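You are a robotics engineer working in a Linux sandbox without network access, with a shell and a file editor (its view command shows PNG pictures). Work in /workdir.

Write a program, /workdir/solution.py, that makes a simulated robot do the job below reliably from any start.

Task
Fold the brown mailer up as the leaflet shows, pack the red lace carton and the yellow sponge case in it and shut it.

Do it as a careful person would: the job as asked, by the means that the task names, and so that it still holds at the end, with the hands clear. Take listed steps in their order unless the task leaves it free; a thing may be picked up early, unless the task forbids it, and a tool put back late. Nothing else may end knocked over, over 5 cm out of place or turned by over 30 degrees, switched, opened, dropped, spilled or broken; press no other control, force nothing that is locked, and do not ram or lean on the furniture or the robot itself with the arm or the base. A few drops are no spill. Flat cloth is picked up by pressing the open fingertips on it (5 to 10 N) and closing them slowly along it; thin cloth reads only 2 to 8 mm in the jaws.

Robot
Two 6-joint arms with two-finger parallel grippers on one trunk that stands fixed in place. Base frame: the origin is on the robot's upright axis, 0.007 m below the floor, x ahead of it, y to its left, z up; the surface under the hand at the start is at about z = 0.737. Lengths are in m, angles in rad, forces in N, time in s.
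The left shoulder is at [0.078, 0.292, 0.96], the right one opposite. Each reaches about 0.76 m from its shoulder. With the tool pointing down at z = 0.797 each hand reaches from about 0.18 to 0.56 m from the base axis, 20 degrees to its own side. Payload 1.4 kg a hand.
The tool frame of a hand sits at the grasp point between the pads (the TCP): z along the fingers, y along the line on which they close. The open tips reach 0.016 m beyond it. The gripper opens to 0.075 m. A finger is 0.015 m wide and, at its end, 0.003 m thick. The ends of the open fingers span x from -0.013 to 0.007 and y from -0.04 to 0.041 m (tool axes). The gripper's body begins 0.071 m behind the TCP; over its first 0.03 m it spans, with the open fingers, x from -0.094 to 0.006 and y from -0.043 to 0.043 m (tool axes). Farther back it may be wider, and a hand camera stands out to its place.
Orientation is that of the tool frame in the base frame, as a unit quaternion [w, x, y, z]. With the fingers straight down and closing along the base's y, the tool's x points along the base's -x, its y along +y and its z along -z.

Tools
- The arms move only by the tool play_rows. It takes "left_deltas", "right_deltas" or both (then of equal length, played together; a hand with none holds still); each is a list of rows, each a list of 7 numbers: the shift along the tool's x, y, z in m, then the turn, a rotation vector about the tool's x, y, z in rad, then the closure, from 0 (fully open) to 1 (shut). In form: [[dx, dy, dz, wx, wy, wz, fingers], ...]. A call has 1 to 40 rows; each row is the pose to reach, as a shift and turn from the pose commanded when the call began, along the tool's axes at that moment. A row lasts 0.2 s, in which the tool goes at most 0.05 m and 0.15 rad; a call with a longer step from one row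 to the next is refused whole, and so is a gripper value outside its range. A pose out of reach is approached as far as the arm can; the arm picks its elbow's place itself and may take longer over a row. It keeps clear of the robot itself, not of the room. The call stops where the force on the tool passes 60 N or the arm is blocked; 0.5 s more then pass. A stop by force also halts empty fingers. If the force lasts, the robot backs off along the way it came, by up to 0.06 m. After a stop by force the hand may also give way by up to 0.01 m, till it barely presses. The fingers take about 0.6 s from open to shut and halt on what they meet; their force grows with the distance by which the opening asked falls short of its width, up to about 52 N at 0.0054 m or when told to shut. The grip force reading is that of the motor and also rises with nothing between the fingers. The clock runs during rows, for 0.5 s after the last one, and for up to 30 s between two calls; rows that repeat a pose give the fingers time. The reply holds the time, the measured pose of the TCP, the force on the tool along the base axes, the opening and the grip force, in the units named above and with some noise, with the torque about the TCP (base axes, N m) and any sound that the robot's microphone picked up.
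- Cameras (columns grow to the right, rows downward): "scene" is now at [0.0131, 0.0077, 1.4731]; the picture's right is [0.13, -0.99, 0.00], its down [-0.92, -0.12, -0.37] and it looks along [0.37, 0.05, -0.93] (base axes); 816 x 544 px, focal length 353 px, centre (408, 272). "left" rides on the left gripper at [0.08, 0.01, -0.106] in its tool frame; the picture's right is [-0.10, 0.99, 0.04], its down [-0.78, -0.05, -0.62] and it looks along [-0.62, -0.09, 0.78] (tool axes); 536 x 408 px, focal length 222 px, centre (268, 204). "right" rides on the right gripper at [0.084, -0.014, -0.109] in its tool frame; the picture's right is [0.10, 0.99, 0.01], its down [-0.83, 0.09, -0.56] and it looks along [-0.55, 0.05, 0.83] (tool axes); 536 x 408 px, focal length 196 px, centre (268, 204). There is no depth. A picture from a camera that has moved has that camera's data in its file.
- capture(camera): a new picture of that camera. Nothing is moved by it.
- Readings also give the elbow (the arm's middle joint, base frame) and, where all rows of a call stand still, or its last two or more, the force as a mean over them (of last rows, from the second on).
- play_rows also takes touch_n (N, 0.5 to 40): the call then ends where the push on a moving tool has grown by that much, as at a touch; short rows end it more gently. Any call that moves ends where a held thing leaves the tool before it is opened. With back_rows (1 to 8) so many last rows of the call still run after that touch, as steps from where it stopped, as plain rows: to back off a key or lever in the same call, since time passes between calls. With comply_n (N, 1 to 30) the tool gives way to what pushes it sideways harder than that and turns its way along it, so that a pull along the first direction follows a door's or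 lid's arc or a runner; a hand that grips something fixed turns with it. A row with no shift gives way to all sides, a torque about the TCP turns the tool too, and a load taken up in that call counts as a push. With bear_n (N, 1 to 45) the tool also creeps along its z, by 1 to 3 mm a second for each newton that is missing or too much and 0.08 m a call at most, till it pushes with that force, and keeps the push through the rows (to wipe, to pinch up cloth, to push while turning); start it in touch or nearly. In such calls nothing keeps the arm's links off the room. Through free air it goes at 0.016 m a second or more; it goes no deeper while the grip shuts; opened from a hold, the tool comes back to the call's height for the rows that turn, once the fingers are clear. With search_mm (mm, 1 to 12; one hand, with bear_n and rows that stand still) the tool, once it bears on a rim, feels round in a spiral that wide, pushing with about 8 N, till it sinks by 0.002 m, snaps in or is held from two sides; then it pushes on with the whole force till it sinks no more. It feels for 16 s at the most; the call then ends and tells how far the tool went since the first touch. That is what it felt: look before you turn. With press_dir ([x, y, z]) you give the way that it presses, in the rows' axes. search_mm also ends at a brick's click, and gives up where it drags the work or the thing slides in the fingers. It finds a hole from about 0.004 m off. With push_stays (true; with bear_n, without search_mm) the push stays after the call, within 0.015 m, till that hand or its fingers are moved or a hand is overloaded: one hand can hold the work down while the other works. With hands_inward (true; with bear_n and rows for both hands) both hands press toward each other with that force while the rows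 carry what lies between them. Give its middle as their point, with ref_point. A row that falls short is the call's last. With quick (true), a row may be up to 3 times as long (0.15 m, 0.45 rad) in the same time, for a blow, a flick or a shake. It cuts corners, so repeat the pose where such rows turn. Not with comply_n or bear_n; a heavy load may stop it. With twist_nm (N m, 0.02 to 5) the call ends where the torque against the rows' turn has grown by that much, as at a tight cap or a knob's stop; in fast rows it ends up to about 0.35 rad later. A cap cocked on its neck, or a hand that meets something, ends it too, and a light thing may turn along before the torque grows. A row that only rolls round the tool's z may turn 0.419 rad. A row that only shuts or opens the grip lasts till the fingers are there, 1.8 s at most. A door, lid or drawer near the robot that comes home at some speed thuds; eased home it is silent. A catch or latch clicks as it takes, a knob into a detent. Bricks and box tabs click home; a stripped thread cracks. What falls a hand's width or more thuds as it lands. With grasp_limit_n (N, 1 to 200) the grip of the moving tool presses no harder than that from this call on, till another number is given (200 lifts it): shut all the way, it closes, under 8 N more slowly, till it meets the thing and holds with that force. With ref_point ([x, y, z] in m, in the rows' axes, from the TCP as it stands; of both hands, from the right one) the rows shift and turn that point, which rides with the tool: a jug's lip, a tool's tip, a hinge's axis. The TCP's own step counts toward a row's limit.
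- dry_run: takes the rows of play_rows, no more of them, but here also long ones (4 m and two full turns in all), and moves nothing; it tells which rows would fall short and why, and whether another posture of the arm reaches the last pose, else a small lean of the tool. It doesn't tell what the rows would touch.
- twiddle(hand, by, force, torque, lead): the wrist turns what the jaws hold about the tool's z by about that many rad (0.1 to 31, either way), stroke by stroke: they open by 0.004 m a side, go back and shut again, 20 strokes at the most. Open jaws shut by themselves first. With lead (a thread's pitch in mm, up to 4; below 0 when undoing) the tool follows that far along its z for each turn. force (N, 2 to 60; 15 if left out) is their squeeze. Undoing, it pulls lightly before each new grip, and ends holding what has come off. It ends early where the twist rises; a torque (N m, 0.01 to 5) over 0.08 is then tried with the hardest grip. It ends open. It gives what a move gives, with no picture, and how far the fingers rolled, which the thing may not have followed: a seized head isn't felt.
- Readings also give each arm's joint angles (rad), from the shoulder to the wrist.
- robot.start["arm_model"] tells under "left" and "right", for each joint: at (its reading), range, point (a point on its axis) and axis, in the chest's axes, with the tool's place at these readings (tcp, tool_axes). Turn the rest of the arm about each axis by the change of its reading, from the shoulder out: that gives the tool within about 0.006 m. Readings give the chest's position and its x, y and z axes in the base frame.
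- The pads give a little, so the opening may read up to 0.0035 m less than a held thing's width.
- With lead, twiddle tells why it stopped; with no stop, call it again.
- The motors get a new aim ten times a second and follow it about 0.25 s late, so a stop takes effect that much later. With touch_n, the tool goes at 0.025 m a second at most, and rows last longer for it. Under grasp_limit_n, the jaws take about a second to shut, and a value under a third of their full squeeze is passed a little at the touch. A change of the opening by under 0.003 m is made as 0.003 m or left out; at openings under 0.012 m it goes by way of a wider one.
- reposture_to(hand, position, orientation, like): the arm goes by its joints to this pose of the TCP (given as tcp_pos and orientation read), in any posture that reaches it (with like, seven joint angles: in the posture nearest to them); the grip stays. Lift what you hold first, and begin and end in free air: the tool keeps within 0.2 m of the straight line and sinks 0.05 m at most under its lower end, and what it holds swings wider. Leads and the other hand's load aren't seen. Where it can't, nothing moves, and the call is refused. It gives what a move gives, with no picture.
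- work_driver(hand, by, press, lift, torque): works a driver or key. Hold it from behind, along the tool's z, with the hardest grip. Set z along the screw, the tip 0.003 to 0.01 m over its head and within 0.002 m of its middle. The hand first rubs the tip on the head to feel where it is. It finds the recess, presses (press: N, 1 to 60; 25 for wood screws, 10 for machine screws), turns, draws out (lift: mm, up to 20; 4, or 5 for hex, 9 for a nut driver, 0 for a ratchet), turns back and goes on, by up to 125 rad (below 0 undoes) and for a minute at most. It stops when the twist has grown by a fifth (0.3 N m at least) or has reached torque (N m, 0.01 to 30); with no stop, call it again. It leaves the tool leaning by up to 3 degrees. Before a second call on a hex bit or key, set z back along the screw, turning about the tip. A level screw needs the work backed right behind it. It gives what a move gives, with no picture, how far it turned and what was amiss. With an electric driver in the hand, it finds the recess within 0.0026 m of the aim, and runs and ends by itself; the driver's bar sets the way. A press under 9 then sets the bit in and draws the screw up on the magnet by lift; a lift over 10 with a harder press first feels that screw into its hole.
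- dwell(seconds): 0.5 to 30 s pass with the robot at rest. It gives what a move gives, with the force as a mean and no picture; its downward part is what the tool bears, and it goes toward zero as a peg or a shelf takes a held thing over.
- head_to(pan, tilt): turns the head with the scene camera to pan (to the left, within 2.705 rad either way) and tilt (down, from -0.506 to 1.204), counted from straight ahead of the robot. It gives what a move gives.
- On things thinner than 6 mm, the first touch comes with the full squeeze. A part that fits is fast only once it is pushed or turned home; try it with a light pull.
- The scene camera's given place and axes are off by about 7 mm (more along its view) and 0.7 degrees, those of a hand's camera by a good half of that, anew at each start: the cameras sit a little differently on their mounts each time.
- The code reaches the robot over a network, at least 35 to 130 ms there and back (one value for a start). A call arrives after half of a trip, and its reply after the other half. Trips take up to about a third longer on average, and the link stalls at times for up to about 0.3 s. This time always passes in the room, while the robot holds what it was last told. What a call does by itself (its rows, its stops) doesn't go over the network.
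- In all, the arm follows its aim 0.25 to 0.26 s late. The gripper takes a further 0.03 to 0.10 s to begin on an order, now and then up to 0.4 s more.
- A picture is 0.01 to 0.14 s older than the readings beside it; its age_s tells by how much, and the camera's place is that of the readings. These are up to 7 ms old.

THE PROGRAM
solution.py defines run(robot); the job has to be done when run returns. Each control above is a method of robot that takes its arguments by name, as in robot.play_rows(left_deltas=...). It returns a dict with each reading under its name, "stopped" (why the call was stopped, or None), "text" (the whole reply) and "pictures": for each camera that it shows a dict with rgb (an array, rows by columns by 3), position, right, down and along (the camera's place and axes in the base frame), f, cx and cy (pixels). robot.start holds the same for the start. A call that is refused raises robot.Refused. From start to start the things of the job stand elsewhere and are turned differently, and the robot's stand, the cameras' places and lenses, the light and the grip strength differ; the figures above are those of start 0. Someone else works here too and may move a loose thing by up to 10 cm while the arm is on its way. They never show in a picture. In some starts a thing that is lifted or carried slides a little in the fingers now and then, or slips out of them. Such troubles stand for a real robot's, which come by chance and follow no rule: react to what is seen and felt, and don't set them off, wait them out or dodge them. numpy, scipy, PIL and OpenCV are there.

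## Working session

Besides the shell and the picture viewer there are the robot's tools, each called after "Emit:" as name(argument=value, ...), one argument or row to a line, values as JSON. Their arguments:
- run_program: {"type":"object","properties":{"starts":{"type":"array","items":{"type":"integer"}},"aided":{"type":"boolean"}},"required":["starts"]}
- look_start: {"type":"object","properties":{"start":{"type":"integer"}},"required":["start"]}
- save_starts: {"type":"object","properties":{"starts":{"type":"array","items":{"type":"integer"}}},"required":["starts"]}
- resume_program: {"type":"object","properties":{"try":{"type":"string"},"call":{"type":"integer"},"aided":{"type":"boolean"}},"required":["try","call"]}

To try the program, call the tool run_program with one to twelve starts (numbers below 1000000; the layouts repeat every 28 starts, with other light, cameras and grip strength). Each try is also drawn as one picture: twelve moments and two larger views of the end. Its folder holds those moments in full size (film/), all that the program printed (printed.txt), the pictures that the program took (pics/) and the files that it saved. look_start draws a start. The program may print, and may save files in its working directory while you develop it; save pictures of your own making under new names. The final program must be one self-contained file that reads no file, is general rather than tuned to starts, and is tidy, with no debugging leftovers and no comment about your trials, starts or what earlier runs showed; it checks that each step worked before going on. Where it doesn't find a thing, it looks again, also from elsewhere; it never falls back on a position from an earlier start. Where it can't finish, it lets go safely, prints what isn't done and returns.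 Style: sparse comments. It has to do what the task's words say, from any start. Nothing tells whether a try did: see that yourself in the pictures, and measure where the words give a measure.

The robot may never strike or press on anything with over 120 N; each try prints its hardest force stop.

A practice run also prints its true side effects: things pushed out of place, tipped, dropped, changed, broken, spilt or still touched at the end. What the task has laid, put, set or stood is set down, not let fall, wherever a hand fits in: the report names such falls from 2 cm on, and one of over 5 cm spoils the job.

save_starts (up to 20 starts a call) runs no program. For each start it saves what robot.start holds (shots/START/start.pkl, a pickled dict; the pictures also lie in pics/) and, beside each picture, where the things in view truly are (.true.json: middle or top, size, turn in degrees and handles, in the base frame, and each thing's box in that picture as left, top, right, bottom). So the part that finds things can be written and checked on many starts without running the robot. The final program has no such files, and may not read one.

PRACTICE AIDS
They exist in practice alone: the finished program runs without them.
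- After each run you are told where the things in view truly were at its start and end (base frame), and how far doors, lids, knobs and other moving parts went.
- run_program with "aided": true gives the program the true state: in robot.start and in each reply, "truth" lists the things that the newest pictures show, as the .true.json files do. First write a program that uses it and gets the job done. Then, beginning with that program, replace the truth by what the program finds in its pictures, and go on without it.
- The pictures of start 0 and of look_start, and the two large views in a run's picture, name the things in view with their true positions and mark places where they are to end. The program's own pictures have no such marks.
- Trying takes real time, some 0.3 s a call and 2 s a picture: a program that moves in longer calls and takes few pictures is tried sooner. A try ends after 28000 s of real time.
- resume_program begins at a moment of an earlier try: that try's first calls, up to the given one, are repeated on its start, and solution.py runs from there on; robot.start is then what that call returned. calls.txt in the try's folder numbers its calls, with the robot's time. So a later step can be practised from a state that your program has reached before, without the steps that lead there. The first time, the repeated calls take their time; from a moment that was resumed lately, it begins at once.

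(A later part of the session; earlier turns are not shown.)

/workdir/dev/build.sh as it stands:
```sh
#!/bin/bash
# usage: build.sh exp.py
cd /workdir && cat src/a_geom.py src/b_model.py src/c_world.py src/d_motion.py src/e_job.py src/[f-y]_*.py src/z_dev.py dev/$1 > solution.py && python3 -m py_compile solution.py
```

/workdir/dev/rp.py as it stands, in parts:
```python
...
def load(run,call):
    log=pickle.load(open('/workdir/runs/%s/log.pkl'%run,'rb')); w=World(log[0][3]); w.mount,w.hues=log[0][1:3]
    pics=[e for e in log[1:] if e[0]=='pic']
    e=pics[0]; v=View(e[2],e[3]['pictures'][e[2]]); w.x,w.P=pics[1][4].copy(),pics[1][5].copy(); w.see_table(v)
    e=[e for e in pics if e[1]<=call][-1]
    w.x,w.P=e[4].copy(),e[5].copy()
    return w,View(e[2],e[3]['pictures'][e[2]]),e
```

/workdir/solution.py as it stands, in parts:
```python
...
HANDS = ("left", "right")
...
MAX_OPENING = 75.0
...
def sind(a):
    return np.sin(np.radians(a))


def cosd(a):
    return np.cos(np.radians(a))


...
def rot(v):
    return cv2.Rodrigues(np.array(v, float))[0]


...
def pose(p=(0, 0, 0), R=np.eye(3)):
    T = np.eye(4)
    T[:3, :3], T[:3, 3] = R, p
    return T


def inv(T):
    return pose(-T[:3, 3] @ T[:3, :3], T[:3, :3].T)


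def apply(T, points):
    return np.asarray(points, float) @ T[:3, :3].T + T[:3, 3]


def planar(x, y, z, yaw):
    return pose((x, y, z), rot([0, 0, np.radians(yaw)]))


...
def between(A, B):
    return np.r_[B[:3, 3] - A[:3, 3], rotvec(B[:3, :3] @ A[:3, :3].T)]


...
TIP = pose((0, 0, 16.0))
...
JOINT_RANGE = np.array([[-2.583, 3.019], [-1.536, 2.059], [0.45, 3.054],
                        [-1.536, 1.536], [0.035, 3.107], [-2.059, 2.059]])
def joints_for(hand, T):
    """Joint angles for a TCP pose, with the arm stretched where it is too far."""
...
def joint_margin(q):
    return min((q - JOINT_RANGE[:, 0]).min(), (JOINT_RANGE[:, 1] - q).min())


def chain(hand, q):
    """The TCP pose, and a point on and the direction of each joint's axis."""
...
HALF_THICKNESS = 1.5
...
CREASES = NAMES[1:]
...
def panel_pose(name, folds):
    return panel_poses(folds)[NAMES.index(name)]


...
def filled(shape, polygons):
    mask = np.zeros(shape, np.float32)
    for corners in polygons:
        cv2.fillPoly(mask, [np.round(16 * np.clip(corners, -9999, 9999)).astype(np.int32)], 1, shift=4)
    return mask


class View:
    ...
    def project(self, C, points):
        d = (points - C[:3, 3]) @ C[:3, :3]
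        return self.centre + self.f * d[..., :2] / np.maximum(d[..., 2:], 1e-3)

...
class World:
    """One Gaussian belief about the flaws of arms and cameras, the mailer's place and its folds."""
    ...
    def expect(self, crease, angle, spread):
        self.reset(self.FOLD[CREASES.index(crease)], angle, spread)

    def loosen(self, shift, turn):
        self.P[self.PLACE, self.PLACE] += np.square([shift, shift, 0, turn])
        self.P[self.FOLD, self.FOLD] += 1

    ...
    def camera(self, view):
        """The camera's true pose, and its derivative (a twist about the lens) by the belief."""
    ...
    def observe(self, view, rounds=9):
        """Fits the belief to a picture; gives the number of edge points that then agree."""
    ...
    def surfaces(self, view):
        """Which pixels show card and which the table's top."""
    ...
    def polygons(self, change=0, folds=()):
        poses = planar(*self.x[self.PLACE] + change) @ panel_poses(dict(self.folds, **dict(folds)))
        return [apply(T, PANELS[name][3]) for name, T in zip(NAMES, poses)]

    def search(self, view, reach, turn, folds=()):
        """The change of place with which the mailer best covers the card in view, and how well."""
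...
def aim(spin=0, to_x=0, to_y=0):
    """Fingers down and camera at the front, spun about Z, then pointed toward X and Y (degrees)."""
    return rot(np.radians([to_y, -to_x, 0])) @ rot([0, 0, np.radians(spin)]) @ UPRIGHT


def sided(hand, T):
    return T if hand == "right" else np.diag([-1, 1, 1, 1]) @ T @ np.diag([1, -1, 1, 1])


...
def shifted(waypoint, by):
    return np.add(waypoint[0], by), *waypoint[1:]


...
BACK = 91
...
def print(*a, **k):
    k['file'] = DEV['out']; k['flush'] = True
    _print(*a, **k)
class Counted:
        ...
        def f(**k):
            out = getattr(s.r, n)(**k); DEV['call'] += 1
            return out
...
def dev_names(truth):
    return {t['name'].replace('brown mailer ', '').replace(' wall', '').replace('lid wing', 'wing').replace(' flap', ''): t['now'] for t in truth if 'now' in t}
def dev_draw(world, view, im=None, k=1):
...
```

```bash
cd /workdir && cat src/e_job.py src/g_pack.py src/z_dev.py
```

```text
# ---------------------------------------------------------------- the job

REST = (215, -10, 110), aim(0, 0, 15)
HIGH = (190, 20, 205), aim(90, -50), 0
SIDE_VIEW = (170, -80, 180), aim(90, -40), MAX_OPENING
FRONT_RIM = (68, -67, 49), aim(90, -48)
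PACKING_SLANT = 30
SQUEEZE = {"carton": 0.5, "case": 1.7}
FEW_EDGES = 24
BACK = 91
TILT = panel_pose("right outer", {"right outer": -7})


def ear_distance(hand, box):
    return np.linalg.norm(apply(box, (170 * SIDE[hand], 90, 0))[:2] - (60, -300 * SIDE[hand]))


def ear_slant(hand, box):
    """How far a hand has to point ahead to work on its back ear."""
    return np.interp(ear_distance(hand, box), (200, 380, 430, 520), (-20, 11, 14, 30))


def astride(lid, tuck, gap=0, radius=41):
    """The waypoint with one fingertip on the tuck and the other on the lid, or that far off it."""
    to_y = np.clip(lid - 28, 0, 41)
    R = rot([np.radians(to_y), 0, 0]) @ aim(90, -30)
    opening = min((radius * sind(tuck) + HALF_THICKNESS * (1 - cosd(tuck)) + gap) / cosd(lid - to_y), MAX_OPENING)
    point = apply(panel_pose("tuck", {"back": BACK, "lid": lid, "tuck": tuck}), (-68, 259.2 + radius, 0))
    return point - opening / 2 * R[:, 1] - 4 * R[:, 0], R, opening


def best_grasp(hand, place, box):
    """The slant and fingertip pose with which an arm best reaches an item, clear of the stand and the mailer."""
    def merit(option):
        slant, T = option
        margin = min(joint_margin(joints_for(hand, pose((0, 0, z)) @ T @ inv(TIP))) for z in (0, 85))
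        bulk = apply(T, [(84, 0, -125), (-70, 0, -100)])
        room = bulk[:, 0].min() - 205
        if abs((inv(box) @ T)[0, 3]) > 110:
            room = min(room, abs(apply(inv(box), bulk)[:, 0]).min() - 175)
        spin = (SIDE[hand] * np.degrees(np.arctan2(T[0, 1], -T[1, 1])) + 300) % 360 - 120
        return min(margin, room / 150 + 0.15, 0.15) - abs(spin - 45) / 5000 - abs(slant - PACKING_SLANT) / 600

    return max(((slant, place @ planar(0, 0, 8, turn) @ pose(R=aim(0, 0, slant)))
                for turn in (0, 180) for slant in (PACKING_SLANT, 45, 10, -10, -30)), key=merit)


class Job:
    def __init__(self, robot):
        self.robot = robot
        self.world = World(robot.start)
        self.arms = Arms(robot, self.world)
        self.lead = self.holder = self.trouble = None
        self.failures, self.lost, self.tuck = 0, False, 52

    @property
    def near(self):
        """The hand on whose side the mailer lies."""
        return "left" if apply(self.world.box, (0, 100, 0))[1] > 0 else "right"

    def view(self, camera):
        reply = self.robot.capture(camera=camera)
        dev_truth(reply)  # DEV
        DEV['log'].append(['pic', DEV['call'], camera, reply, self.world.x.copy(), self.world.P.copy()])  # DEV
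        return View(camera, reply["pictures"][camera])

    def go(self, hands, path, speed=150, settle=0, **options):
        self.go_both({h: path for h in ([hands] if hands in HANDS else hands)}, speed, settle, **options)

    def go_both(self, paths, speed=150, settle=0, **options):
        """Waypoints are written for the right hand and may end in a force to push with."""
        box, tracks = self.world.box, {}
        for hand, path in paths.items():
            for p, R, opening, *push in path:
                T = box @ sided(hand, pose(p, R))
                if push:
                    force = box[:3, :3] @ (push[0] * np.array([SIDE[hand], 1, 1]))
                    T = nudged(T, give(hand, T, force, *push[1:]))
                tracks.setdefault(hand, []).append((T[:3, 3], T[:3, :3], opening))
        self.arms.move(np.eye(4), tracks, speed, settle, **options)

    def tip(self, hand):
        return sided(hand, inv(self.world.box) @ self.arms.tip(hand))

    def target(self, hand):
        return sided(hand, inv(self.world.box) @ self.arms.target(hand))

    def lag(self, hand):
        return self.target(hand)[:3, 3] - self.tip(hand)[:3, 3]

    def park(self, *hands):
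        self.arms.move(AHEAD, {h: [((SIDE[h] * 400, 300, 930), aim(), 0)] for h in hands}, 220)

    def insist(self, goals, tries=1, speed=40):
        """Moves on to waypoints, making up for the lag that the readings show."""
        for _ in range(tries):
            self.go_both({h: [(p + np.clip(self.lag(h), -30, 30), R, opening)]
                          for h, (p, R, opening) in goals.items()}, speed)
            if all(np.linalg.norm(self.tip(h)[:3, 3] - goals[h][0]) < 2 for h in goals):
                return True
        return False

    def straight(self, hand, p, R):
        """The waypoint that stays where it would be if the mailer lay straight."""
        turn = rot([0, 0, SIDE[hand] * np.radians(-90 - self.world.x[self.world.PLACE][3])])
        return turn @ p, turn @ R

    def leave(self, *hands):
        def way_out(hand):
            T = self.tip(hand)
            (x, y, z), R, opening = T[:3, 3], T[:3, :3], self.arms.opening[hand]
            aside = [((REST[0][0], y, z), R, opening)] if z > 115 and x < 190 else []
            rest = self.straight(hand, *REST)
            return [((x, y, max(z, 100)), R, opening), *aside, (*rest, opening), (*rest, 0)]

        self.go_both({h: way_out(h) for h in hands})

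    def survey(self, expected=(), others=(), camera="scene", reach=120):
        """Finds the mailer again; folds that were worked on are as expected or like one of the others."""
        world, view = self.world, self.view(camera)
        guesses, changes = [dict(expected, **folds) for folds in [{}, *others]], {(0, 0, 0, 0)}
        world.loosen(5, 2)
        if camera == "scene":
            for folds in (expected, world.likeliest(view, guesses)):
                change = world.search(view, reach, reach // 4, folds)[1]
                changes.add(tuple(change * (abs(change) > [8, 8, 1, 4]).any()))
        fits = [(FEW_EDGES, world.x, world.P)]
        for change in changes:
            world.x, world.P = map(np.copy, fits[0][1:])
            world.x[world.PLACE] += change
            if any(change): print('  MOVED?', np.array(change))  # DEV
            for name, angle in world.likeliest(view, guesses).items():
                world.expect(name, angle, 6)
            fits.append((world.observe(view), world.x, world.P))
        count, world.x, world.P = max(fits, key=lambda fit: fit[0])
        DEV['log'][-1] += [self.world.x.copy(), self.world.P.copy()]  # DEV
        self.lost = count == FEW_EDGES
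        if self.lost:
            raise Failed("the mailer is not seen where it should be")
        return world.folds

    def measure(self, crease, expected, camera="scene", top=110):
        angles = sorted(range(0, top + 1, 10), key=lambda a: abs(a - expected))
        return self.survey({crease: expected}, [{crease: a} for a in angles], camera)[crease]

    def find_blank(self):
        world = self.world
        self.park(*HANDS)
        for pan, tilt in ((None, None), (0, 1.1), (0.5, 1.1), (-0.5, 1.1)):
            if tilt:
                self.robot.head_to(pan=pan, tilt=tilt)
            view = self.view("scene")
            fit, change = world.search(view, 240, 72)
            if fit > 0.55:
                world.learn_hues(view, change)
                world.reset(world.PLACE, world.x[world.PLACE] + change, [30, 30, 8, 5])
                if world.observe(view) > 120:
                    world.see_table(view)
                    return
        raise Failed("the flat mailer is not in view")

    def calibrate(self):
        """Pictures of the blank from several postures tell where the hands truly are."""
        world = self.world
        frame = planar(*world.x[world.PLACE][:3], -90)
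        stations = [(130, -30, 170, 0, 0, 10), (150, 0, 70, 0, 0, 0), (130, 0, 70, -75, -25, 0),
                    (130, 130, 80, 0, 0, 35), (150, 20, 90, 45, -35, 0)]
        for dx, dy, dz, spin, to_x, to_y in stations:
            self.arms.move(frame, {h: [((s * dx, dy, dz), aim(s * spin, s * to_x, to_y), 0)]
                                   for h, s in SIDE.items()}, 200, settle=2)
            for h in HANDS:
                view = self.view(h)
                if h not in world.hues:
                    world.learn_hues(view, world.search(view, 60, 9)[1])
                world.observe(view)
        self.leave(*HANDS)
        self.lead = min(HANDS, key=lambda h: ear_distance(h, world.box))

    def find_item(self, item):
        table = pose((400, 0, self.world.box[2, 3]))
        for spot in ((320, 205, 960), (470, 330, 930), (250, 330, 950)):
            self.arms.move(AHEAD, {h: [(np.multiply(spot, (s, 1, 1)), aim(0, 0, 15), 0)] for h, s in SIDE.items()}, 220)
            for camera in ("scene", *HANDS):
                place = self.world.find_item(self.view(camera), item, table, 560)
                if place is not None:
                    return place
        raise Failed(f"the {item} is nowhere in view")

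    def is_packed(self, item, place):
        corners = [(x * ITEMS[item][0] / 2, y * ITEMS[item][1] / 2, 0) for x in (-1, 1) for y in (-1, 1)]
        return (abs(apply(inv(self.world.box) @ place, corners) - (0, 10, 0))[:, :2] < (88, 72)).all()

    def carry(self, hand, stations, speed=150, settle=0, **options):
        path = [(T[:3, 3] + (0, 0, up), T[:3, :3], opening) for T, up, opening in stations]
        self.arms.move(np.eye(4), {hand: path}, speed, settle, **options)

    def pick(self, hand, item, place, misses):
        """Lifts the item and gives the fingers' slant. They close no more than needed, since a carton is soft."""
        self.carry(hand, [(pose(place[:3, 3], self.arms.target(hand)[:3, :3]), 160, MAX_OPENING)], 200)
        for _ in range(3):
            self.carry(hand, [(best_grasp(hand, place, self.world.box)[1], 80, MAX_OPENING)], 200, 2)
            seen = self.world.find_item(self.view(hand), item, place, 130)
            if seen is None and not misses:
                return None
            was, place = place, place if seen is None else seen
            if np.linalg.norm(between(was, place)[:3]) < 25:
                break
        slant, grasp = best_grasp(hand, place, self.world.box)
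        width = ITEMS[item][0 if self.world.item_width > 36 else 2]
        self.carry(hand, [(grasp, 40, MAX_OPENING), (grasp, 22, MAX_OPENING)], 100)
        self.carry(hand, [(grasp, 0, MAX_OPENING)], 15, touch_n=12 + 8 * self.failures)
        for opening in width - SQUEEZE[item] - np.arange(0, 3, 0.4):
            self.carry(hand, [(grasp, 0, width + 10)], settle=1)
            self.carry(hand, [(grasp, 0, opening)], settle=1)
            if self.arms.reply[hand + "_gripper_force"] > 1.8:
                self.carry(hand, [(grasp, 15, opening)], 100)
                return slant
        self.carry(hand, [(grasp, 0, MAX_OPENING), (grasp, 40, MAX_OPENING)], 100)
        return None

    def set_down(self, hand, item, path, R):
        """Carries the item along the path, as long as it stays in the fingers, and lets go."""
        width = self.arms.opening[hand]
        for p in path:
            self.arms.slipped = False
            self.go(hand, [(p, R, width)], 120 if p[2] > 15 else 40)
            if self.arms.slipped and p[2] > 18:
                if self.world.find_item(self.view(hand), item, pose(self.arms.tip(hand)[:3, 3] - (0, 0, 8)), 20) is None:
                    break
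        self.go(hand, [(p, R, width + 14)], settle=2)
        self.go(hand, [((p[0], p[1] - 15, 100), R, width + 14)], 100)

    def pack(self, item):
        place, misses = np.eye(4), 0
        for _ in range(7):
            was, place = place, self.find_item(item)
            misses = min(misses + 1, 3) if np.linalg.norm(between(was, place)[:3]) < 20 else 0
            self.survey()
            print('item', item, (inv(self.world.box) @ place)[:2, 3], self.world.item_width)  # DEV
            if self.is_packed(item, place):
                return
            hand = "right" if (inv(self.world.box) @ place)[0, 3] > 0 else "left"
            slant = self.pick(hand, item, place, misses)
            print('item width', self.world.item_width)  # DEV
            x, y, _ = self.tip(hand)[:3, 3]
            if slant == PACKING_SLANT:
                back = 66 - ITEMS[item][1] / 2
                over = [(x, y, 85)] if x < 200 else [(190, -10, 25), (160, -10, 85)]
                down = [(40, 0, 85), (40, 5, 55), (40, 5, 18), (40, back, 15), (40, back, 9)]
                self.set_down(hand, item, over + down, aim(0, 0, slant))
            elif slant is not None:
                self.set_down(hand, item, [(250, 0, 25), (250, 0, 7)], aim(0, 0, slant))
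            self.leave(*HANDS)
        raise Failed(f"the {item} could not be put in")


import pickle, time, os
np.set_printoptions(precision=1, suppress=True, linewidth=200)
DEV = dict(n=0, log=[], verbose=True, call=0, out=None)
_print = print
def print(*a, **k):
    k['file'] = DEV['out']; k['flush'] = True
    _print(*a, **k)
class Counted:
    def __init__(s, r): s.r = r; s.start = r.start; s.Refused = r.Refused
    def __getattr__(s, n):
        def f(**k):
            out = getattr(s.r, n)(**k); DEV['call'] += 1
            return out
        return f
def dev_played(arms, rows):
    r = arms.reply
    DEV['log'].append(('play', DEV['call'], {k: v for k, v in r.items() if k != 'pictures'}, dict(arms.command), dict(arms.opening), arms.world.x.copy(), arms.world.P.copy()))
    extra = [l for l in r['text'].split('\n') if not l.startswith(('left_', 'right_', 'left joints', 'right joints', 'chest', 'head', 'time_s', 'stops so far'))]
    B = inv(arms.world.box)
    s = '#%d t%.0f' % (DEV['call'], r['time_s'])
    for h in HANDS:
        p = (B @ arms.tip(h))[:3, 3]; e = p - (B @ arms.target(h))[:3, 3]
        if h in rows or np.linalg.norm(e - DEV.get('e' + h, e)) > 1.5:
            DEV['e' + h] = e
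            s += ' | %s %s e%s F%s w%.0f' % (h[0].upper() if h in rows else h[0], p.round(0).astype(int).tolist(), e.round(0).astype(int).tolist(), (B[:3, :3] @ r[h + '_contact_force']).round(0).astype(int).tolist(), arms.width(h))
    f = dev_names(r.get('truth', [])); was = DEV.setdefault('f', {})
    ch = {k: f[k] for k in CREASES if k in f and abs(f[k] - was.get(k, 0)) > 0.9}; was.update(ch)
    for t in r.get('truth', []):
        if t['name'] == 'brown mailer':
            m = (t['centre'], t['yaw'], t['tilt'])
            if m != DEV.get('m'): s += ' BOX%s %s %s' % m
            DEV['m'] = m
    if DEV['verbose'] or extra: print(s.replace(', ', ','), dev_short(ch), *extra)
def dev_names(truth):
    return {t['name'].replace('brown mailer ', '').replace(' wall', '').replace('lid wing', 'wing').replace(' flap', ''): t['now'] for t in truth if 'now' in t}
def dev_draw(world, view, im=None, k=1):
    im = view.rgb.copy() if im is None else im
    C = world.camera(view)[0]
    poses = world.box @ panel_poses(world.folds)
    pts = np.einsum('nij,nj->ni', poses[EDGE_PANEL, :3, :3], EDGE_POINT) + poses[EDGE_PANEL, :3, 3]
    vis = first_hit(poses, C[:3, 3], pts)[0] > np.linalg.norm(pts - C[:3, 3], axis=1) - 4
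    uv = view.project(C, pts[vis])
    for u in uv[view.shows(uv)]: cv2.circle(im, tuple(np.round((u + .5) * k - .5).astype(int)), 0 if k == 1 else 1, (0, 255, 255), -1)
    return im
def dev_seen(world, view, uv, agree):
    DEV['n'] += 1
    im = dev_draw(world, view)
    for u, a in zip(uv, agree): cv2.circle(im, tuple(np.round(u).astype(int)), 1, (255, 0, 255) if a else (255, 0, 0), -1)
    cv2.imwrite('seen_%02d.jpg' % DEV['n'], im[..., ::-1])
    print('  seen', DEV['n'], view.camera, agree.sum(), 'of', len(uv), world.x[world.PLACE], dev_short({k: v for k, v in world.folds.items() if abs(v) > 1}))
def dev_short(f):
    return ' '.join('%s=%.0f' % (k.replace('left ', 'L').replace('right ', 'R').replace('front ear', 'fe').replace('back ear', 'be'), v) for k, v in f.items())
def dev_truth(r):
    if 'truth' not in r: return
    f = {}
    for t in r['truth']:
        n = t['name'].replace('brown mailer ', '').replace(' wall', '').replace('lid wing', 'wing').replace(' flap', '')
        if 'now' in t: f[n] = t['now']
        if n == 'brown mailer': print('  TRUE', t['centre'], t['yaw'], 'tilt', t['tilt'], end=' ')
    print(dev_short({k: f[k] for k in CREASES if k in f and abs(f[k]) > 0.6})); DEV.setdefault('f', {}).update(f)
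    return f
def dev_run(robot, resume, body):
    DEV['out'] = open('log.txt', 'w')
    robot = Counted(robot)
    if resume:
        run, call = resume; DEV['call'] = call
        log = pickle.load(open('/workdir/runs/%s/log.pkl' % run, 'rb'))
        if run.startswith('006'): log = log[:1] + [(e[0], e[1] - 1, *e[2:]) for e in log[1:]]
        robot.start = log[0][3]
    job = Job(robot)
    if resume:
        job.world.mount, job.world.hues = log[0][1:3]
        e = [e for e in log if e[0] == 'play' and e[1] <= call][-1]
        job.arms.command, job.arms.opening, job.arms.reply = dict(e[3]), dict(e[4]), e[2]
        if e[2]['stopped'] or run.startswith('048'): job.arms.command = {h: tcp_reading(e[2], h) for h in HANDS}
        for e in log[1:]:
            if e[1] <= call and e[0] == 'play': DEV.setdefault('f', {}).update(dev_names(e[2].get('truth', [])))
        e = [e for e in log[1:] if e[1] <= call][-1]
        job.world.x, job.world.P = e[-2].copy(), e[-1].copy()
    DEV['log'].append(('head', job.world.mount, job.world.hues, robot.start))
    if resume: DEV['log'] += [e for e in log[1:] if e[1] <= call and e[0] == 'play']
    try:
        body(job)
    except Exception:
        import traceback; print(''.join(l for l in traceback.format_exc().splitlines(True) if not l.strip().startswith(('~', '^'))))
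    pickle.dump(DEV['log'], open('log.pkl', 'wb'))
def dev_tr(j, cam='scene'):
    v = j.view(cam); return v
def dev_f(j, cam):
    j.view(cam)
    r = DEV['log'][-1][3]
    return {t['name'].replace('brown mailer ', '').replace(' wall', '').replace('lid wing', 'wing').replace(' flap', ''): t['now'] for t in r['truth'] if 'now' in t}
def dev_dry(robot, deltas):
    r = robot.dry_run(**deltas)
    if r['text'] not in DEV.setdefault('dry', set()): print('DRY', {k: v for k, v in r.items() if k != 'truth'})
    DEV['dry'].add(r['text'])
def dev_look(j, h):
    a = j.tip(h); j.look(h); b = j.tip(h)
    print('   tip moved', between(a, b)[:3], np.degrees(between(a, b)[3:]), 'play', j.world.x[j.world.PLAY][:3], np.degrees(j.world.x[j.world.PLAY][3:]))
def dev_sync(j):
    """believe the true folds, then look"""
    j.view('scene'); f = dict(DEV['f'])
    for k in CREASES: j.world.expect(k, f.get(k, 0), 0.5)
    j.world.loosen(4, 1.5); j.look('scene')
```

```bash
cd /workdir && cat src/f_fold.py
```

```text
    def press(self, hand, xy, R, height=100, force=(0, 0, -25)):
        self.go(hand, [((*xy, height), R, 0), ((*xy, 12), R, 0)])
        self.go(hand, [((*xy, -4), R, 0), ((*xy, 0), R, 0, force)], 40)

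    def pry(self, hand, push):
        """Lifts a flat back ear by the friction of one pad on its edge, until its crease takes a set."""
        R = lean(5) @ aim(0, 0, ear_slant(hand, self.world.box))
        to_centre = MAX_OPENING / 2 * R[:, 1]

        def pad(radius, angle, z, force=(0, 0, 0)):
            return polar(radius, angle) + (105, 92, z) + to_centre, R, MAX_OPENING, force

        self.go(hand, [pad(70, 0, 90), pad(70, 0, 12)])
        self.go(hand, [pad(70, 0, -3), pad(70, 0, -3, (0, 0, -10))], 40)
        table = (self.tip(hand)[:3, 3] - to_centre)[2]
        self.go(hand, [pad(70, 0, table, (0, 0, -4)), pad(60, 0, table, (-push, 0, -6))], 50)
        self.go(hand, [pad(60, 0, table, (-push, 0, 2))], 6)
        self.go(hand, [pad(60, a, table, polar(-push, a)) for a in np.linspace(5, 52, 9)], 20, 8)
        self.go(hand, [pad(62, 40, table), pad(80, 35, 0), pad(80, 35, 30)], 60)

    def fold_back_ear(self, hand):
        ear, slant = hand + " back ear", ear_slant(hand, self.world.box)
        angle = self.measure(ear, self.world.folds[ear])
        p, R = self.straight(OTHER[hand], (30, 30, 0), aim(0, -20, 10))
        self.press(OTHER[hand], p[:2], R)
        for push in (9, 12, 15):
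            if angle < 12:
                self.pry(hand, push)
                self.go(hand, [((205, 60, 60), aim(20 + min(slant, 0), 0, slant + 15), MAX_OPENING)])
                angle = self.measure(ear, 20, hand, 60)
        if angle < 12:
            raise Failed(f"the {ear} does not come off the table")
        self.crease(hand, planar(105, 88, 0, 0), aim(min(slant, 0), 0, slant), (30, 25), 0, 25)
        self.leave(*HANDS)
        if self.measure(ear, 87) < 70:
            raise Failed(f"the {ear} does not stand")

    def pinch_back_ear(self, hand, wall, to_y):
        """Gives the hand's waypoint as a function of the back wall's angle and the mailer's tipping."""
        grip = inv(panel_pose("back", {"back": wall}))[:3, :3] @ aim(0, 0, to_y)

        def holding(angle, tipping=np.eye(4), opening=0, above=0):
            T = tipping @ panel_pose("back", {"back": angle}) @ pose((105, 102, 36), grip) @ pose((0, 0, -above))
            return T[:3, 3], T[:3, :3], opening

        p, R, _ = holding(wall, above=45)
        self.go(hand, [(p + (0, -15, 25), aim(0, 0, to_y + 8), 40), (p, R, 40), holding(wall, opening=40)], 120)
        self.go(hand, [holding(wall)], settle=2)
        self.check_grip(hand, "back ear")
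        return holding

    def check_grip(self, hand, part):
        if self.arms.width(hand) < 0.9:
            raise Failed(f"the {hand} hand does not hold the {part}")

    def square_up(self):
        """Carries the mailer by a standing ear to where both hands work best."""
        world = self.world
        self.park(*HANDS)
        self.survey()
        goal = world.free_place(self.view("scene"), np.array([385, 0, 0, -90]))
        print('goal', goal)  # DEV
        self.leave(*HANDS)
        for _ in range(3):
            start, wall = world.x[world.PLACE].copy(), world.folds["back"]
            way = (goal - start) * (1, 1, 0, 1)
            if (abs(way) < [8, 20, 1, 3]).all():
                return
            slant = max(ear_slant(self.lead, planar(*place)) for place in (start, goal))
            holding = self.pinch_back_ear(self.lead, wall, slant + 5 - wall / 5)
            shifts = [inv(world.box) @ planar(*start + share * way + (0, 0, 2, 0)) for share in np.linspace(0, 1, 6)]
            self.go(self.lead, [holding(wall, shift) for shift in shifts], 50, 2)
            world.x[world.PLACE] += way
            self.go(self.lead, [holding(wall), holding(wall, opening=40), holding(wall, opening=40, above=55)], 70)
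            self.leave(self.lead)
            self.survey()

    def start_walls(self):
        """Tips the floor up from the held front wall, then lowers it from the back wall."""
        def tipped(angle):
            return panel_pose("front", {"front": -angle})

        def slant_and_top(wall):
            to_y = np.interp(self.world.box[0, 3] - 0.7 * wall * (self.world.box[0, 3] > 370),
                             (315, 340, 385, 420), (-12, 0, 3, 12))
            return to_y, min(wall + 53 - max(to_y, 0), 88)

        hand, wall = self.near, self.measure("back", self.world.folds["back"], top=60)
        R = aim(90, -25)
        self.press(OTHER[hand], (70, -82), R)
        to_y, top = slant_and_top(wall)
        holding = self.pinch_back_ear(hand, wall, to_y)
        self.go(hand, [holding(wall, tipped(a)) for a in np.linspace(9, 54, 6)], 70, 25)
        self.check_grip(hand, "back ear")
        self.go(OTHER[hand], [((70, -82, 35), R, 0)])
        self.go(hand, [holding(top + (wall - top) * a / 54, tipped(a)) for a in np.linspace(45, 0, 6)], 70)
        self.press(OTHER[hand], (80, -40), R, 35)
        self.world.expect("front", 26, 6)
        for left in range(5, -1, -1):
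            rest = 0.57 * (top - 14)
            self.go(hand, [holding((top + rest) / 2), holding(rest), holding(rest, opening=40),
                           holding(rest, opening=40, above=55)], 70)
            wall = self.measure("back", rest, top=60)
            if wall > 45 or top > 84 or not left:
                break
            to_y, top = slant_and_top(wall)
            holding = self.raise_back(hand, wall, top, to_y)
        self.leave(*HANDS)
        if wall < 28:
            raise Failed("the back wall took no set")

    def crease(self, hand, hinge, grip, tilts, push, dwell):
        """Gets under a pried panel and bends it over."""
        def finger(point, angle, push=0):
            R = hinge[:3, :3] @ lean(np.interp(angle, (20, 70), tilts)) @ grip
            return apply(hinge, point), R, 0, hinge[:3, :3] @ polar(0, angle, -push * min(angle / 60, 1))

        angles = np.linspace(75, 148, 6)
        self.go(hand, [finger((78, 0, 60), 0), finger((75, 0, 5), 0)], 100)
        self.go(hand, [finger(polar(63, a) - (3, 0, 15), a, push * (a > 20)) for a in (18.5, 30, 45, 60, 75)], 40)
        self.go(hand, [finger(polar(48, a, 2), a, push) for a in angles], 40, dwell)
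        self.go(hand, [finger(polar(48, a, 2), a) for a in angles[-2::-1]] + [finger((40, 0, 90), 50)], 100)

    def fold_front(self):
        if self.failures and self.measure("front", 26, top=90) < 12:
            self.start_walls()
        self.square_up()
        hand = OTHER[self.near]
        self.go(hand, [((120, -110, 90), aim(90, -20, 0), 0), ((80, -130, 70), aim(90, -20, 0), 0)])
        self.press(OTHER[hand], (20, 28), aim(15, -10, 13), force=(0, -7, -33))
        self.crease(hand, planar(60, -66.5, 0, -90), aim(180, 0, -20), (5, 30), 5.5, 75)
        self.leave(hand)
        self.leave(OTHER[hand])
        if self.measure("front", 87, top=90) < 65:
            raise Failed("the front wall does not stand")

    def turn_front_ears(self):
        def holding(angle, opening=0, above=0):
            T = panel_pose("right front ear", {"front": 87, "right front ear": angle})
            T = T @ pose((140, -103 - above, 1.5), rot([np.pi / 2, 0, 0]) @ aim(-90, -8))
            return T[:3, 3], T[:3, :3], opening

        start = {h: max(self.world.folds[h + " front ear"], 10) for h in HANDS}
        self.go_both({h: [holding(a, 60, 70), holding(a, 60)] for h, a in start.items()}, 120)
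        self.go_both({h: [holding(a)] for h, a in start.items()}, settle=2)
        for hand in HANDS:
            self.check_grip(hand, "front ear")
        for hand in HANDS:
            self.go(hand, [holding(a) for a in np.linspace(start[hand], 149, 11)[1:]], 60, 20)
            self.go(hand, [holding(a) for a in (125, 100, 74)], 100)
        self.go(HANDS, [holding(90), holding(86, 40), holding(85, 40, 70)], 100)
        self.leave(*HANDS)
        ears = [h + " front ear" for h in HANDS]
        folds = self.survey(dict.fromkeys(ears, 85), [{ear: a} for a in (50, 25, 0) for ear in ears])
        if min(folds[ear] for ear in ears) < 55:
            raise Failed("the front ears did not stay turned in")

    def raise_back(self, hand, wall, top, to_y):
        holding = self.pinch_back_ear(hand, wall, to_y)
        self.go(hand, [holding(a) for a in np.linspace(wall, top, 6)[1:]], 70, 15)
        return holding

    def roll_side(self, hand, holding):
        """The other hand holds the mailer; it tilts it to let a finger under a flap that lies flat."""
        def fingers(point, tilt, opening=0, to_y=30):
            R = lean(tilt) @ aim(0, 0, to_y)
            return point + (0, 8, 0) - opening / 2 * R[:, 1], R, opening

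        def rising(angle, out=0):
            return fingers(polar(130, angle) + (101 + out, 0, np.interp(angle, (15, 55), (-17, -11))),
                           35, 0, np.interp(angle, (15, 50), (10, 30)))

        def over(angle, outer=90, gap=2):
            tilt = np.interp(angle, (180, 210, 240, 270), (30, 25, 15, 0))
            point = polar(63, outer) + polar(6.8, (outer + angle) / 2) + polar(45, angle, gap) + (108.3, 0, 1.5)
            return fingers(point, tilt, MAX_OPENING if angle < 170 or outer < 90 else (110 - point[0]) / cosd(tilt))

        holder, folds = OTHER[hand], self.world.folds
        outer, bend = min(folds[hand + " outer"], 89), folds[hand + " top"] + folds[hand + " inner"]
        if outer + bend < 30:
            self.gather_ears(hand)
            p, R, _ = rising(15, 28)
            self.go(holder, [holding(TILT)], 50)
            self.go(hand, [(p + (0, 0, 70), R, 0), (p, R, 0), rising(15)], 120)
            path, bend = [rising(a) for a in (25, 40, 55, 70)], 0
        else:
            p, R, opening = over(outer + bend, outer, 15)
            self.go(hand, [(p + (0, 0, 50), R, opening), (p, R, opening)], 120)
            path = [over(a + bend, a) for a in np.linspace(outer, 89, 4)]
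        self.go(holder, [holding(np.eye(4)), (*holding(np.eye(4)), (0, 0, -12))], 50)
        self.go(hand, path, 60)
        self.go(hand, [over(a) for a in (90, 110, 135, 160, 180, 195, 210, 225) if a >= 90 + bend] + [over(240)], 40)
        if not self.click_tabs(hand):
            raise Failed(f"the {hand} side's tabs did not click")
        for name in ("front ear", "back ear", "outer", "top", "inner"):
            self.world.expect(f"{hand} {name}", 90, 1)
        for name in ("front", "back"):
            self.world.expect(name, 89, 2)

    def gather_ears(self, hand):
        """Ears that stand out would jam the rising wall."""
        p, R = np.array([94, -1, 28]), aim(0, 0, 20)
        above = p + (0, -15, 65), R, MAX_OPENING
        self.go(hand, [above, (p, R, MAX_OPENING), (p, R, 6)], 120, 2)
        self.go(hand, [(p, R, 60), above], 120)

    def see_side(self, hand):
        names = [f"{hand} {name}" for name in ("outer", "top", "inner")]
        guesses = [dict(zip(names, (outer, bend, bend))) for bend in (0, 15, 30, 45, 60, 80) for outer in range(0, 91, 15)]
        self.survey(guesses[0], guesses[1:])

    def squeeze_side(self, hand):
        """Brings the inner wall up to the ears; the roll of the jaws lifts its tabs over the floor."""
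        R = aim(0, 0, 30)
        for low in (20, 15, 12, 12):
            self.go(hand, [((97, 10, low), lean(-3) @ R, 26), ((104, 10, low + 3), R, 12)], 10)
            self.go(hand, [((105, 10, low + 3), R, 0)], settle=2)
            if self.arms.width(hand) < 12:
                return self.arms.width(hand) > 5.5
        return False

    def click_tabs(self, hand):
        """The palm bears on the ridge while the jaws lightly keep the tabs over their slots."""
        def bearing(opening, push):
            return (105, 29, 26), aim(0, 0, 51), opening, (0, 0, -push), PALM

        self.arms.heard = ""
        if not self.squeeze_side(hand):
            return False
        self.go(hand, [((105, 10, 25), aim(0, 0, 30), 13), ((105, 29, 32), aim(0, 0, 51), 13)], 40)
        push = 20
        for newtons in (29, 33, 37, 38, 38, 38):
            for _ in range(4):
                self.go(hand, [bearing(17, 0)], 30, 1)
                self.go(hand, [bearing(0, 0)], 30, 3, grasp_limit_n=12)
                if self.arms.reply[hand + "_gripper_force"] < 20:
                    break
            for opening in (0, 0, 0, 12.5):
                self.go(hand, [bearing(opening, push)], 30, 3)
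                push += np.clip(0.6 * (newtons - self.arms.force(hand)[2]), -10, 8)
            if "click" in self.arms.heard:
                break
        for _ in range(2):
            self.go(hand, [bearing(16, push)], 30, 3, grasp_limit_n=200)
            push += np.clip(36 - self.arms.force(hand)[2], -10, 12)
        self.go(hand, [((105, 29, 32), aim(0, 0, 51), 22), ((105, 8, 25), aim(0, 0, 30), 22)], 40)
        return "click" in self.arms.heard

    def first_side(self):
        holder = self.holder = self.holder or self.near
        self.see_side(OTHER[holder])
        holding = self.raise_back(holder, self.measure("back", self.world.folds["back"], top=60), 88, 3)
        top = 88 + np.clip(87 - self.measure("back", 85), -8, 8)
        self.go(holder, [holding(top)], 50)
        self.roll_side(OTHER[holder], lambda tilt: holding(top, tilt))
        self.go(holder, [holding(top), holding(top), holding(top, opening=40)], 50)
        self.leave(*HANDS)

    def second_side(self):
        hand, holder = self.holder, OTHER[self.holder]
        self.see_side(hand)
        p, R = (105, 8, 25), aim(0, 0, 30)
        self.go(holder, [((105, -5, 100), R, 36), (p, R, 36), (p, R, 0)], 120, 2)
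        self.check_grip(holder, "side wall")
        self.roll_side(hand, lambda tilt: (apply(tilt, p), tilt[:3, :3] @ R, 0))
        self.go(holder, [(p, R, 0), (p, R, 0), (p, R, 24)], 50)
        self.leave(*HANDS)
```

```bash
cd /workdir && for d in runs/10[234]_*; do echo $d; grep LEAN $d/log.txt | awk 'NR%6==1' | head -8; done; cat dev/scan2.py; cat dev/tk; cat dev/l2; cat dev/x_res.py
```

```text
runs/102_start146
runs/103_start147
  LEAN left [ 0.4  0.8  0.5  1.7  1.1 -1.2] 3.0
  LEAN left [ 0.7  1.   0.2  1.5  1.2 -0.9] 7.0
  LEAN left [ 0.8  1.1  0.2  1.5  1.2 -0.8] 14.0
  LEAN left [ 0.8  1.1  0.2  1.5  1.2 -0.8] 11.0
  LEAN left [ 0.8  1.1  0.2  1.5  1.2 -0.8] 7.0
  LEAN left [ 0.8  1.2  0.2  1.4  1.2 -0.8] 3.0
  LEAN left [ 0.8  1.2  0.2  1.4  1.2 -0.8] 4.0
  LEAN left [ 0.8  1.2  0.2  1.4  1.2 -0.8] 6.0
runs/104_start138
  LEAN left [ 0.5  1.   0.2  1.6  1.1 -1.1] 4.0
  LEAN left [ 0.7  1.1  0.2  1.5  1.2 -0.9] 5.0
import sys,glob,re,pickle
sys.path.insert(0,'/workdir')
import numpy as np
import solution as S
from solution import *
import builtins; print=builtins.print
places=[]
for d in sorted(glob.glob('/workdir/runs/0[78]*_start*')):
    try: t=open(d+'/log.txt').read()
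    except: continue
    m=re.search(r'== \d+ shut the lid.*?seen \d+ scene \d+ of \d+ \[(.*?)\]',t,re.S)
    if m: places.append(tuple(round(float(x)) for x in m[1].split()))
places=sorted(set(places)); P=np.array(places); print(len(P),P.min(0),P.max(0))
log=pickle.load(open('/workdir/runs/089_start123/log.pkl','rb')); w=World(log[0][3])
def wedged(lid,to_y,to_x=-35,s=36,opening=29):
    R=rot([np.radians(to_y),0,0])@aim(90,to_x)
    point=apply(panel_pose('lid',{'back':89.5,'lid':lid}),(15,259.2-s,0))
    return point+opening/2*R[:,1]-4*R[:,0],R
def mg(h,pl,p,R): return joint_margin(joints_for(h,planar(*pl)@sided(h,pose(p,R))@inv(TIP)))
for lid,to_y in ((0,0),(14,-10),(14,0),(37,0),(72,29),(72,35),(72,42),(72,50)):
    out=[]
    for pl in places:
        h=max(HANDS,key=lambda h:mg(h,pl,*astride(0,48,0,16,40)[:2]))
        out.append((mg(h,pl,*wedged(lid,to_y)),mg(OTHER[h],pl,*wedged(lid,to_y))))
    o=np.array(out); print(lid,to_y,np.round(np.percentile(o,[0,10,50],axis=0).T,2).tolist())
#!/bin/bash
cd /workdir; python3 dev/tk.py $1 $2 ${3:-999}; grep "RETRY\|seen\|DONE\|Error" runs/$1/log.txt | sed 's/front=.* back=[0-9]*//; s/Lfe.*//' | cut -c1-100 | tail -${4:-8}
#!/bin/bash
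/workdir/dev/lg $1 "$2" $3 | grep -v '^  TRUE\|LEAN' | sed -E 's/ BOX\[([0-9.-]+),([0-9.-]+),[0-9.]+\]/ B\1,\2/; s/ t[0-9]+ \|//; s/ e\[-?[0-3],-?[0-3],-?[0-3]\]//g; s/ F\[-?[0-5],-?[0-5],-?[0-5]\]//g' | cut -c1-${4:-170}
def body(j,first=0,last=99):
    for k,(name,f,*a) in list(enumerate(j.steps()))[first:last+1]:
        print('==',k,name,'after call',DEV['call']); DEV['step']=k
        if j.attempt(f,*a): print('GAVE UP'); return
    j.park(*HANDS); j.view('scene'); print('DONE')
def run(robot):
    import glob
    t=robot.start['time_s']
    for r,c in RES:
        e=[e for e in pickle.load(open('/workdir/runs/%s/log.pkl'%r,'rb')) if e[0]=='play' and e[1]<=c][-1]
        if np.allclose(e[2]['left_tcp_pos']+e[2]['right_tcp_pos'],robot.start['left_tcp_pos']+robot.start['right_tcp_pos'],atol=0.002): break
    else: raise SystemExit('no match')
    def b(j):
        for k,v in SET.get(r,{}).items(): setattr(j,k,v)
        body(j,*STEPS)
    dev_run(robot,(r,c),b)
```

```bash
cd /workdir && dev/build.sh x.py && cat > dev/scan3.py <<'EOF'
import sys,glob,re,pickle
sys.path.insert(0,'/workdir')
import numpy as np
import solution as S
from solution import *
import builtins; print=builtins.print
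S.print=lambda *a,**k:None
places=[]
for d in sorted(glob.glob('/workdir/runs/0[789]*_start*')):
    try: t=open(d+'/log.txt').read()
    except: continue
    m=re.search(r'== \d+ shut the lid.*?seen \d+ scene \d+ of \d+ \[(.*?)\]',t,re.S)
    if m: places.append(tuple(round(float(x)) for x in m[1].split()))
places=sorted(set(places)); P=np.array(places); print(len(P),P.min(0),P.max(0))
def ast(lid,tuck,gap=0,radius=41,X=-68,tilt=30,y0=0):
    to_y=np.clip(lid-28,y0,41)
    R = rot([np.radians(to_y), 0, 0]) @ aim(90, -tilt)
    opening = min((radius * sind(tuck) + HALF_THICKNESS * (1 - cosd(tuck)) + gap) / cosd(lid - to_y), MAX_OPENING)
    point = apply(panel_pose("tuck", {"back": BACK, "lid": lid, "tuck": tuck}), (X, 259.2 + radius, 0))
    return point - opening / 2 * R[:, 1] - 4 * R[:, 0], R, opening
def ln(h,pl,p,R,*_):
    T=planar(*pl)@sided(h,pose(p,R))@inv(TIP); q=joints_for(h,T)
    if joint_margin(q)>0.04: return -joint_margin(q)*10
    bounds = JOINT_RANGE.T + [[0.04], [-0.04]]
    fit = least_squares(lambda q: between(chain(h, q)[0] @ TIP, T @ TIP) * [1, 1, 1, 20, 20, 20], np.clip(q, *bounds), bounds=bounds)
    return np.degrees(np.linalg.norm(fit.fun)/20)
if __name__=='__main__':
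  for kw in (dict(),dict(y0=8),dict(X=-60),dict(X=-55,tilt=35)):
    print(kw)
    for name,w in (('above0',shifted(ast(0,50,16,**kw),(0,0,35))),('start0',ast(0,50,16,**kw)),('above10',shifted(ast(10,50,16,**kw),(0,0,35))),('squeeze',ast(10,117,**kw)),('l45',ast(45,118,**kw)),('l77',ast(77,118,**kw))):
        o=np.array([sorted(ln(h,pl,*w) for h in HANDS) for pl in places[::2]])
        print('  ',name,np.percentile(o[:,0],[10,50,90,100]).round(0),np.percentile(o[:,1],[10,50,90,100]).round(0))
EOF
python3 dev/scan3.py
```

```text
33 [385 -78 724 -98] [455  53 739 -76]
{}
   above0 [ 3.  7.  9. 11.] [ 8. 10. 16. 25.]
   start0 [-2.  3.  5.  7.] [ 4.  6. 12. 22.]
   above10 [-2.  2.  4.  5.] [ 3.  5. 11. 20.]
   squeeze [-6. -5. -4. -3.] [-5. -3.  3. 12.]
   l45 [-12. -12. -12. -11.] [-12. -12. -10.  -7.]
   l77 [-11. -10.  -9.  -9.] [-9. -9. -8. -6.]
{'y0': 8}
   above0 [-3.  2.  4.  5.] [ 2.  5. 10. 20.]
   start0 [-5. -3. -0.  1.] [-2.  1.  7. 16.]
   above10 [-5. -3. -2. -1.] [-3. -1.  6. 14.]
   squeeze [-8. -7. -7. -6.] [-7. -6. -3.  7.]
   l45 [-12. -12. -12. -11.] [-12. -12. -10.  -7.]
   l77 [-11. -10.  -9.  -9.] [-9. -9. -8. -6.]
{'X': -60}
   above0 [ 2.  6.  8. 10.] [ 7.  9. 15. 24.]
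   start0 [-2.  2.  4.  6.] [ 3.  5. 11. 21.]
   above10 [-3.  1.  3.  5.] [ 2.  4. 10. 19.]
   squeeze [-6. -5. -5. -4.] [-5. -4.  2. 12.]
   l45 [-12. -12. -12. -11.] [-12. -12. -10.  -8.]
   l77 [-11.  -9.  -9.  -9.] [-9. -8. -7. -6.]
{'X': -55, 'tilt': 35}
   above0 [-2.  2.  4.  7.] [ 3.  6. 11. 21.]
   start0 [-4. -2.  1.  3.] [-1.  2.  7. 17.]
   above10 [-4. -3. -1.  1.] [-3.  0.  6. 15.]
   squeeze [-7. -7. -6. -5.] [-7. -6. -3.  8.]
   l45 [-13. -12. -12. -11.] [-12. -12. -10.  -9.]
   l77 [-10.  -8.  -8.  -8.] [-8. -8. -6. -5.]
```

```bash
cd /workdir && cat dev/ed.py; cat > dev/ajar.py <<'EOF'
import sys,glob,re,pickle
sys.path.insert(0,'/workdir')
import numpy as np, cv2
import solution as S
from solution import *
import builtins; print=builtins.print
S.print=lambda *a,**k:None
S.dev_seen=lambda *a:None
ims=[]
for d in sorted(glob.glob('/workdir/runs/09[4-9]_start*')+glob.glob('/workdir/runs/10*_start*')):
    try: log=pickle.load(open(d+'/log.pkl','rb'))
    except: continue
    pics=[e for e in log if e[0]=='pic' and e[2] in HANDS and len(e)>6]
    if not pics: continue
    e=pics[-1]; f=dev_names(e[3].get('truth',[]))
    if f.get('lid',0)<70: continue
    w=World(log[0][3]); w.mount,w.hues=log[0][1:3]; w.x,w.P=e[4].copy(),e[5].copy()
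    v=View(e[2],e[3]['pictures'][e[2]])
    old=e[6][w.FOLD][CREASES.index('lid')]
    w.loosen(5,2); w.expect('lid',90,.1); w.expect('tuck',90,.1); n=w.observe(v)
    C,(card,table)=w.camera(v)[0],w.surfaces(v)
    sc=[]
    for a in range(90,71,-3):
        cover=filled(card.shape,[v.project(C,c) for c in w.polygons(0,{'lid':a,'tuck':90+(90-a)*.7})])>0
        sc.append(int(card[cover].sum())-int(table[cover].sum()))
    print(d[-12:],e[2][0],'true %.0f old %.0f'%(f['lid'],old),n,(np.array(sc)-sc[0]).tolist())
    if d[-12:] in sys.argv: ims.append(dev_draw(w,v))
if ims: cv2.imwrite('/workdir/pics/a.jpg',np.hstack(ims)[...,::-1])
EOF
python3 dev/ajar.py
```

```text
def sub(f,a,b,n=1):
    f='/workdir/src/'+[x for x in __import__('os').listdir('/workdir/src') if x.startswith(f)][0]
    s=open(f).read(); assert s.count(a)==n,(f,a,s.count(a)); open(f,'w').write(s.replace(a,b))
def method(f,name,text):
    import re
    f='/workdir/src/'+[x for x in __import__('os').listdir('/workdir/src') if x.startswith(f)][0]
    s=open(f).read(); i=s.index('    def %s('%name); m=re.search(r'\n\n(    def |    @|\n)',s[i:])
    j=i+m.start()+2 if m else len(s)
    t=text.strip('\n')
    open(f,'w').write(s[:i]+(t+('\n\n' if m else '\n') if t else '')+s[j:])
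094_start123 r true 91 old 83 346 [0, 4, -3, -78, -159, -223, -300]
095_start138 l true 86 old 87 203 [0, 0, -26, -89, -139, -201, -261]
096_start138 l true 85 old 96 339 [0, -4, 11, -13, -89, -167, -242]
098_start138 l true 91 old 84 415 [0, 0, -1, -49, -122, -191, -262]
099_start140 l true 91 old 83 369 [0, -1, 0, -43, -102, -192, -261]
099_start142 r true 91 old 90 283 [0, 7, -36, -112, -196, -283, -369]
099_start143 r true 91 old 83 330 [0, 0, -17, -108, -202, -300, -391]
099_start144 r true 91 old 85 374 [0, 0, -12, -83, -139, -228, -309]
099_start145 r true 91 old 80 293 [0, -3, -33, -136, -228, -331, -461]
099_start147 l true 81 old 80 315 [0, 0, 12, 75, 86, 15, -58]
101_start147 r true 91 old 85 336 [0, 0, -17, -96, -195, -298, -413]
103_start147 r true 91 old 84 373 [0, 0, -1, -65, -163, -300, -404]
104_start138 r true 91 old 92 302 [0, -5, -33, -120, -209, -271, -369]
```

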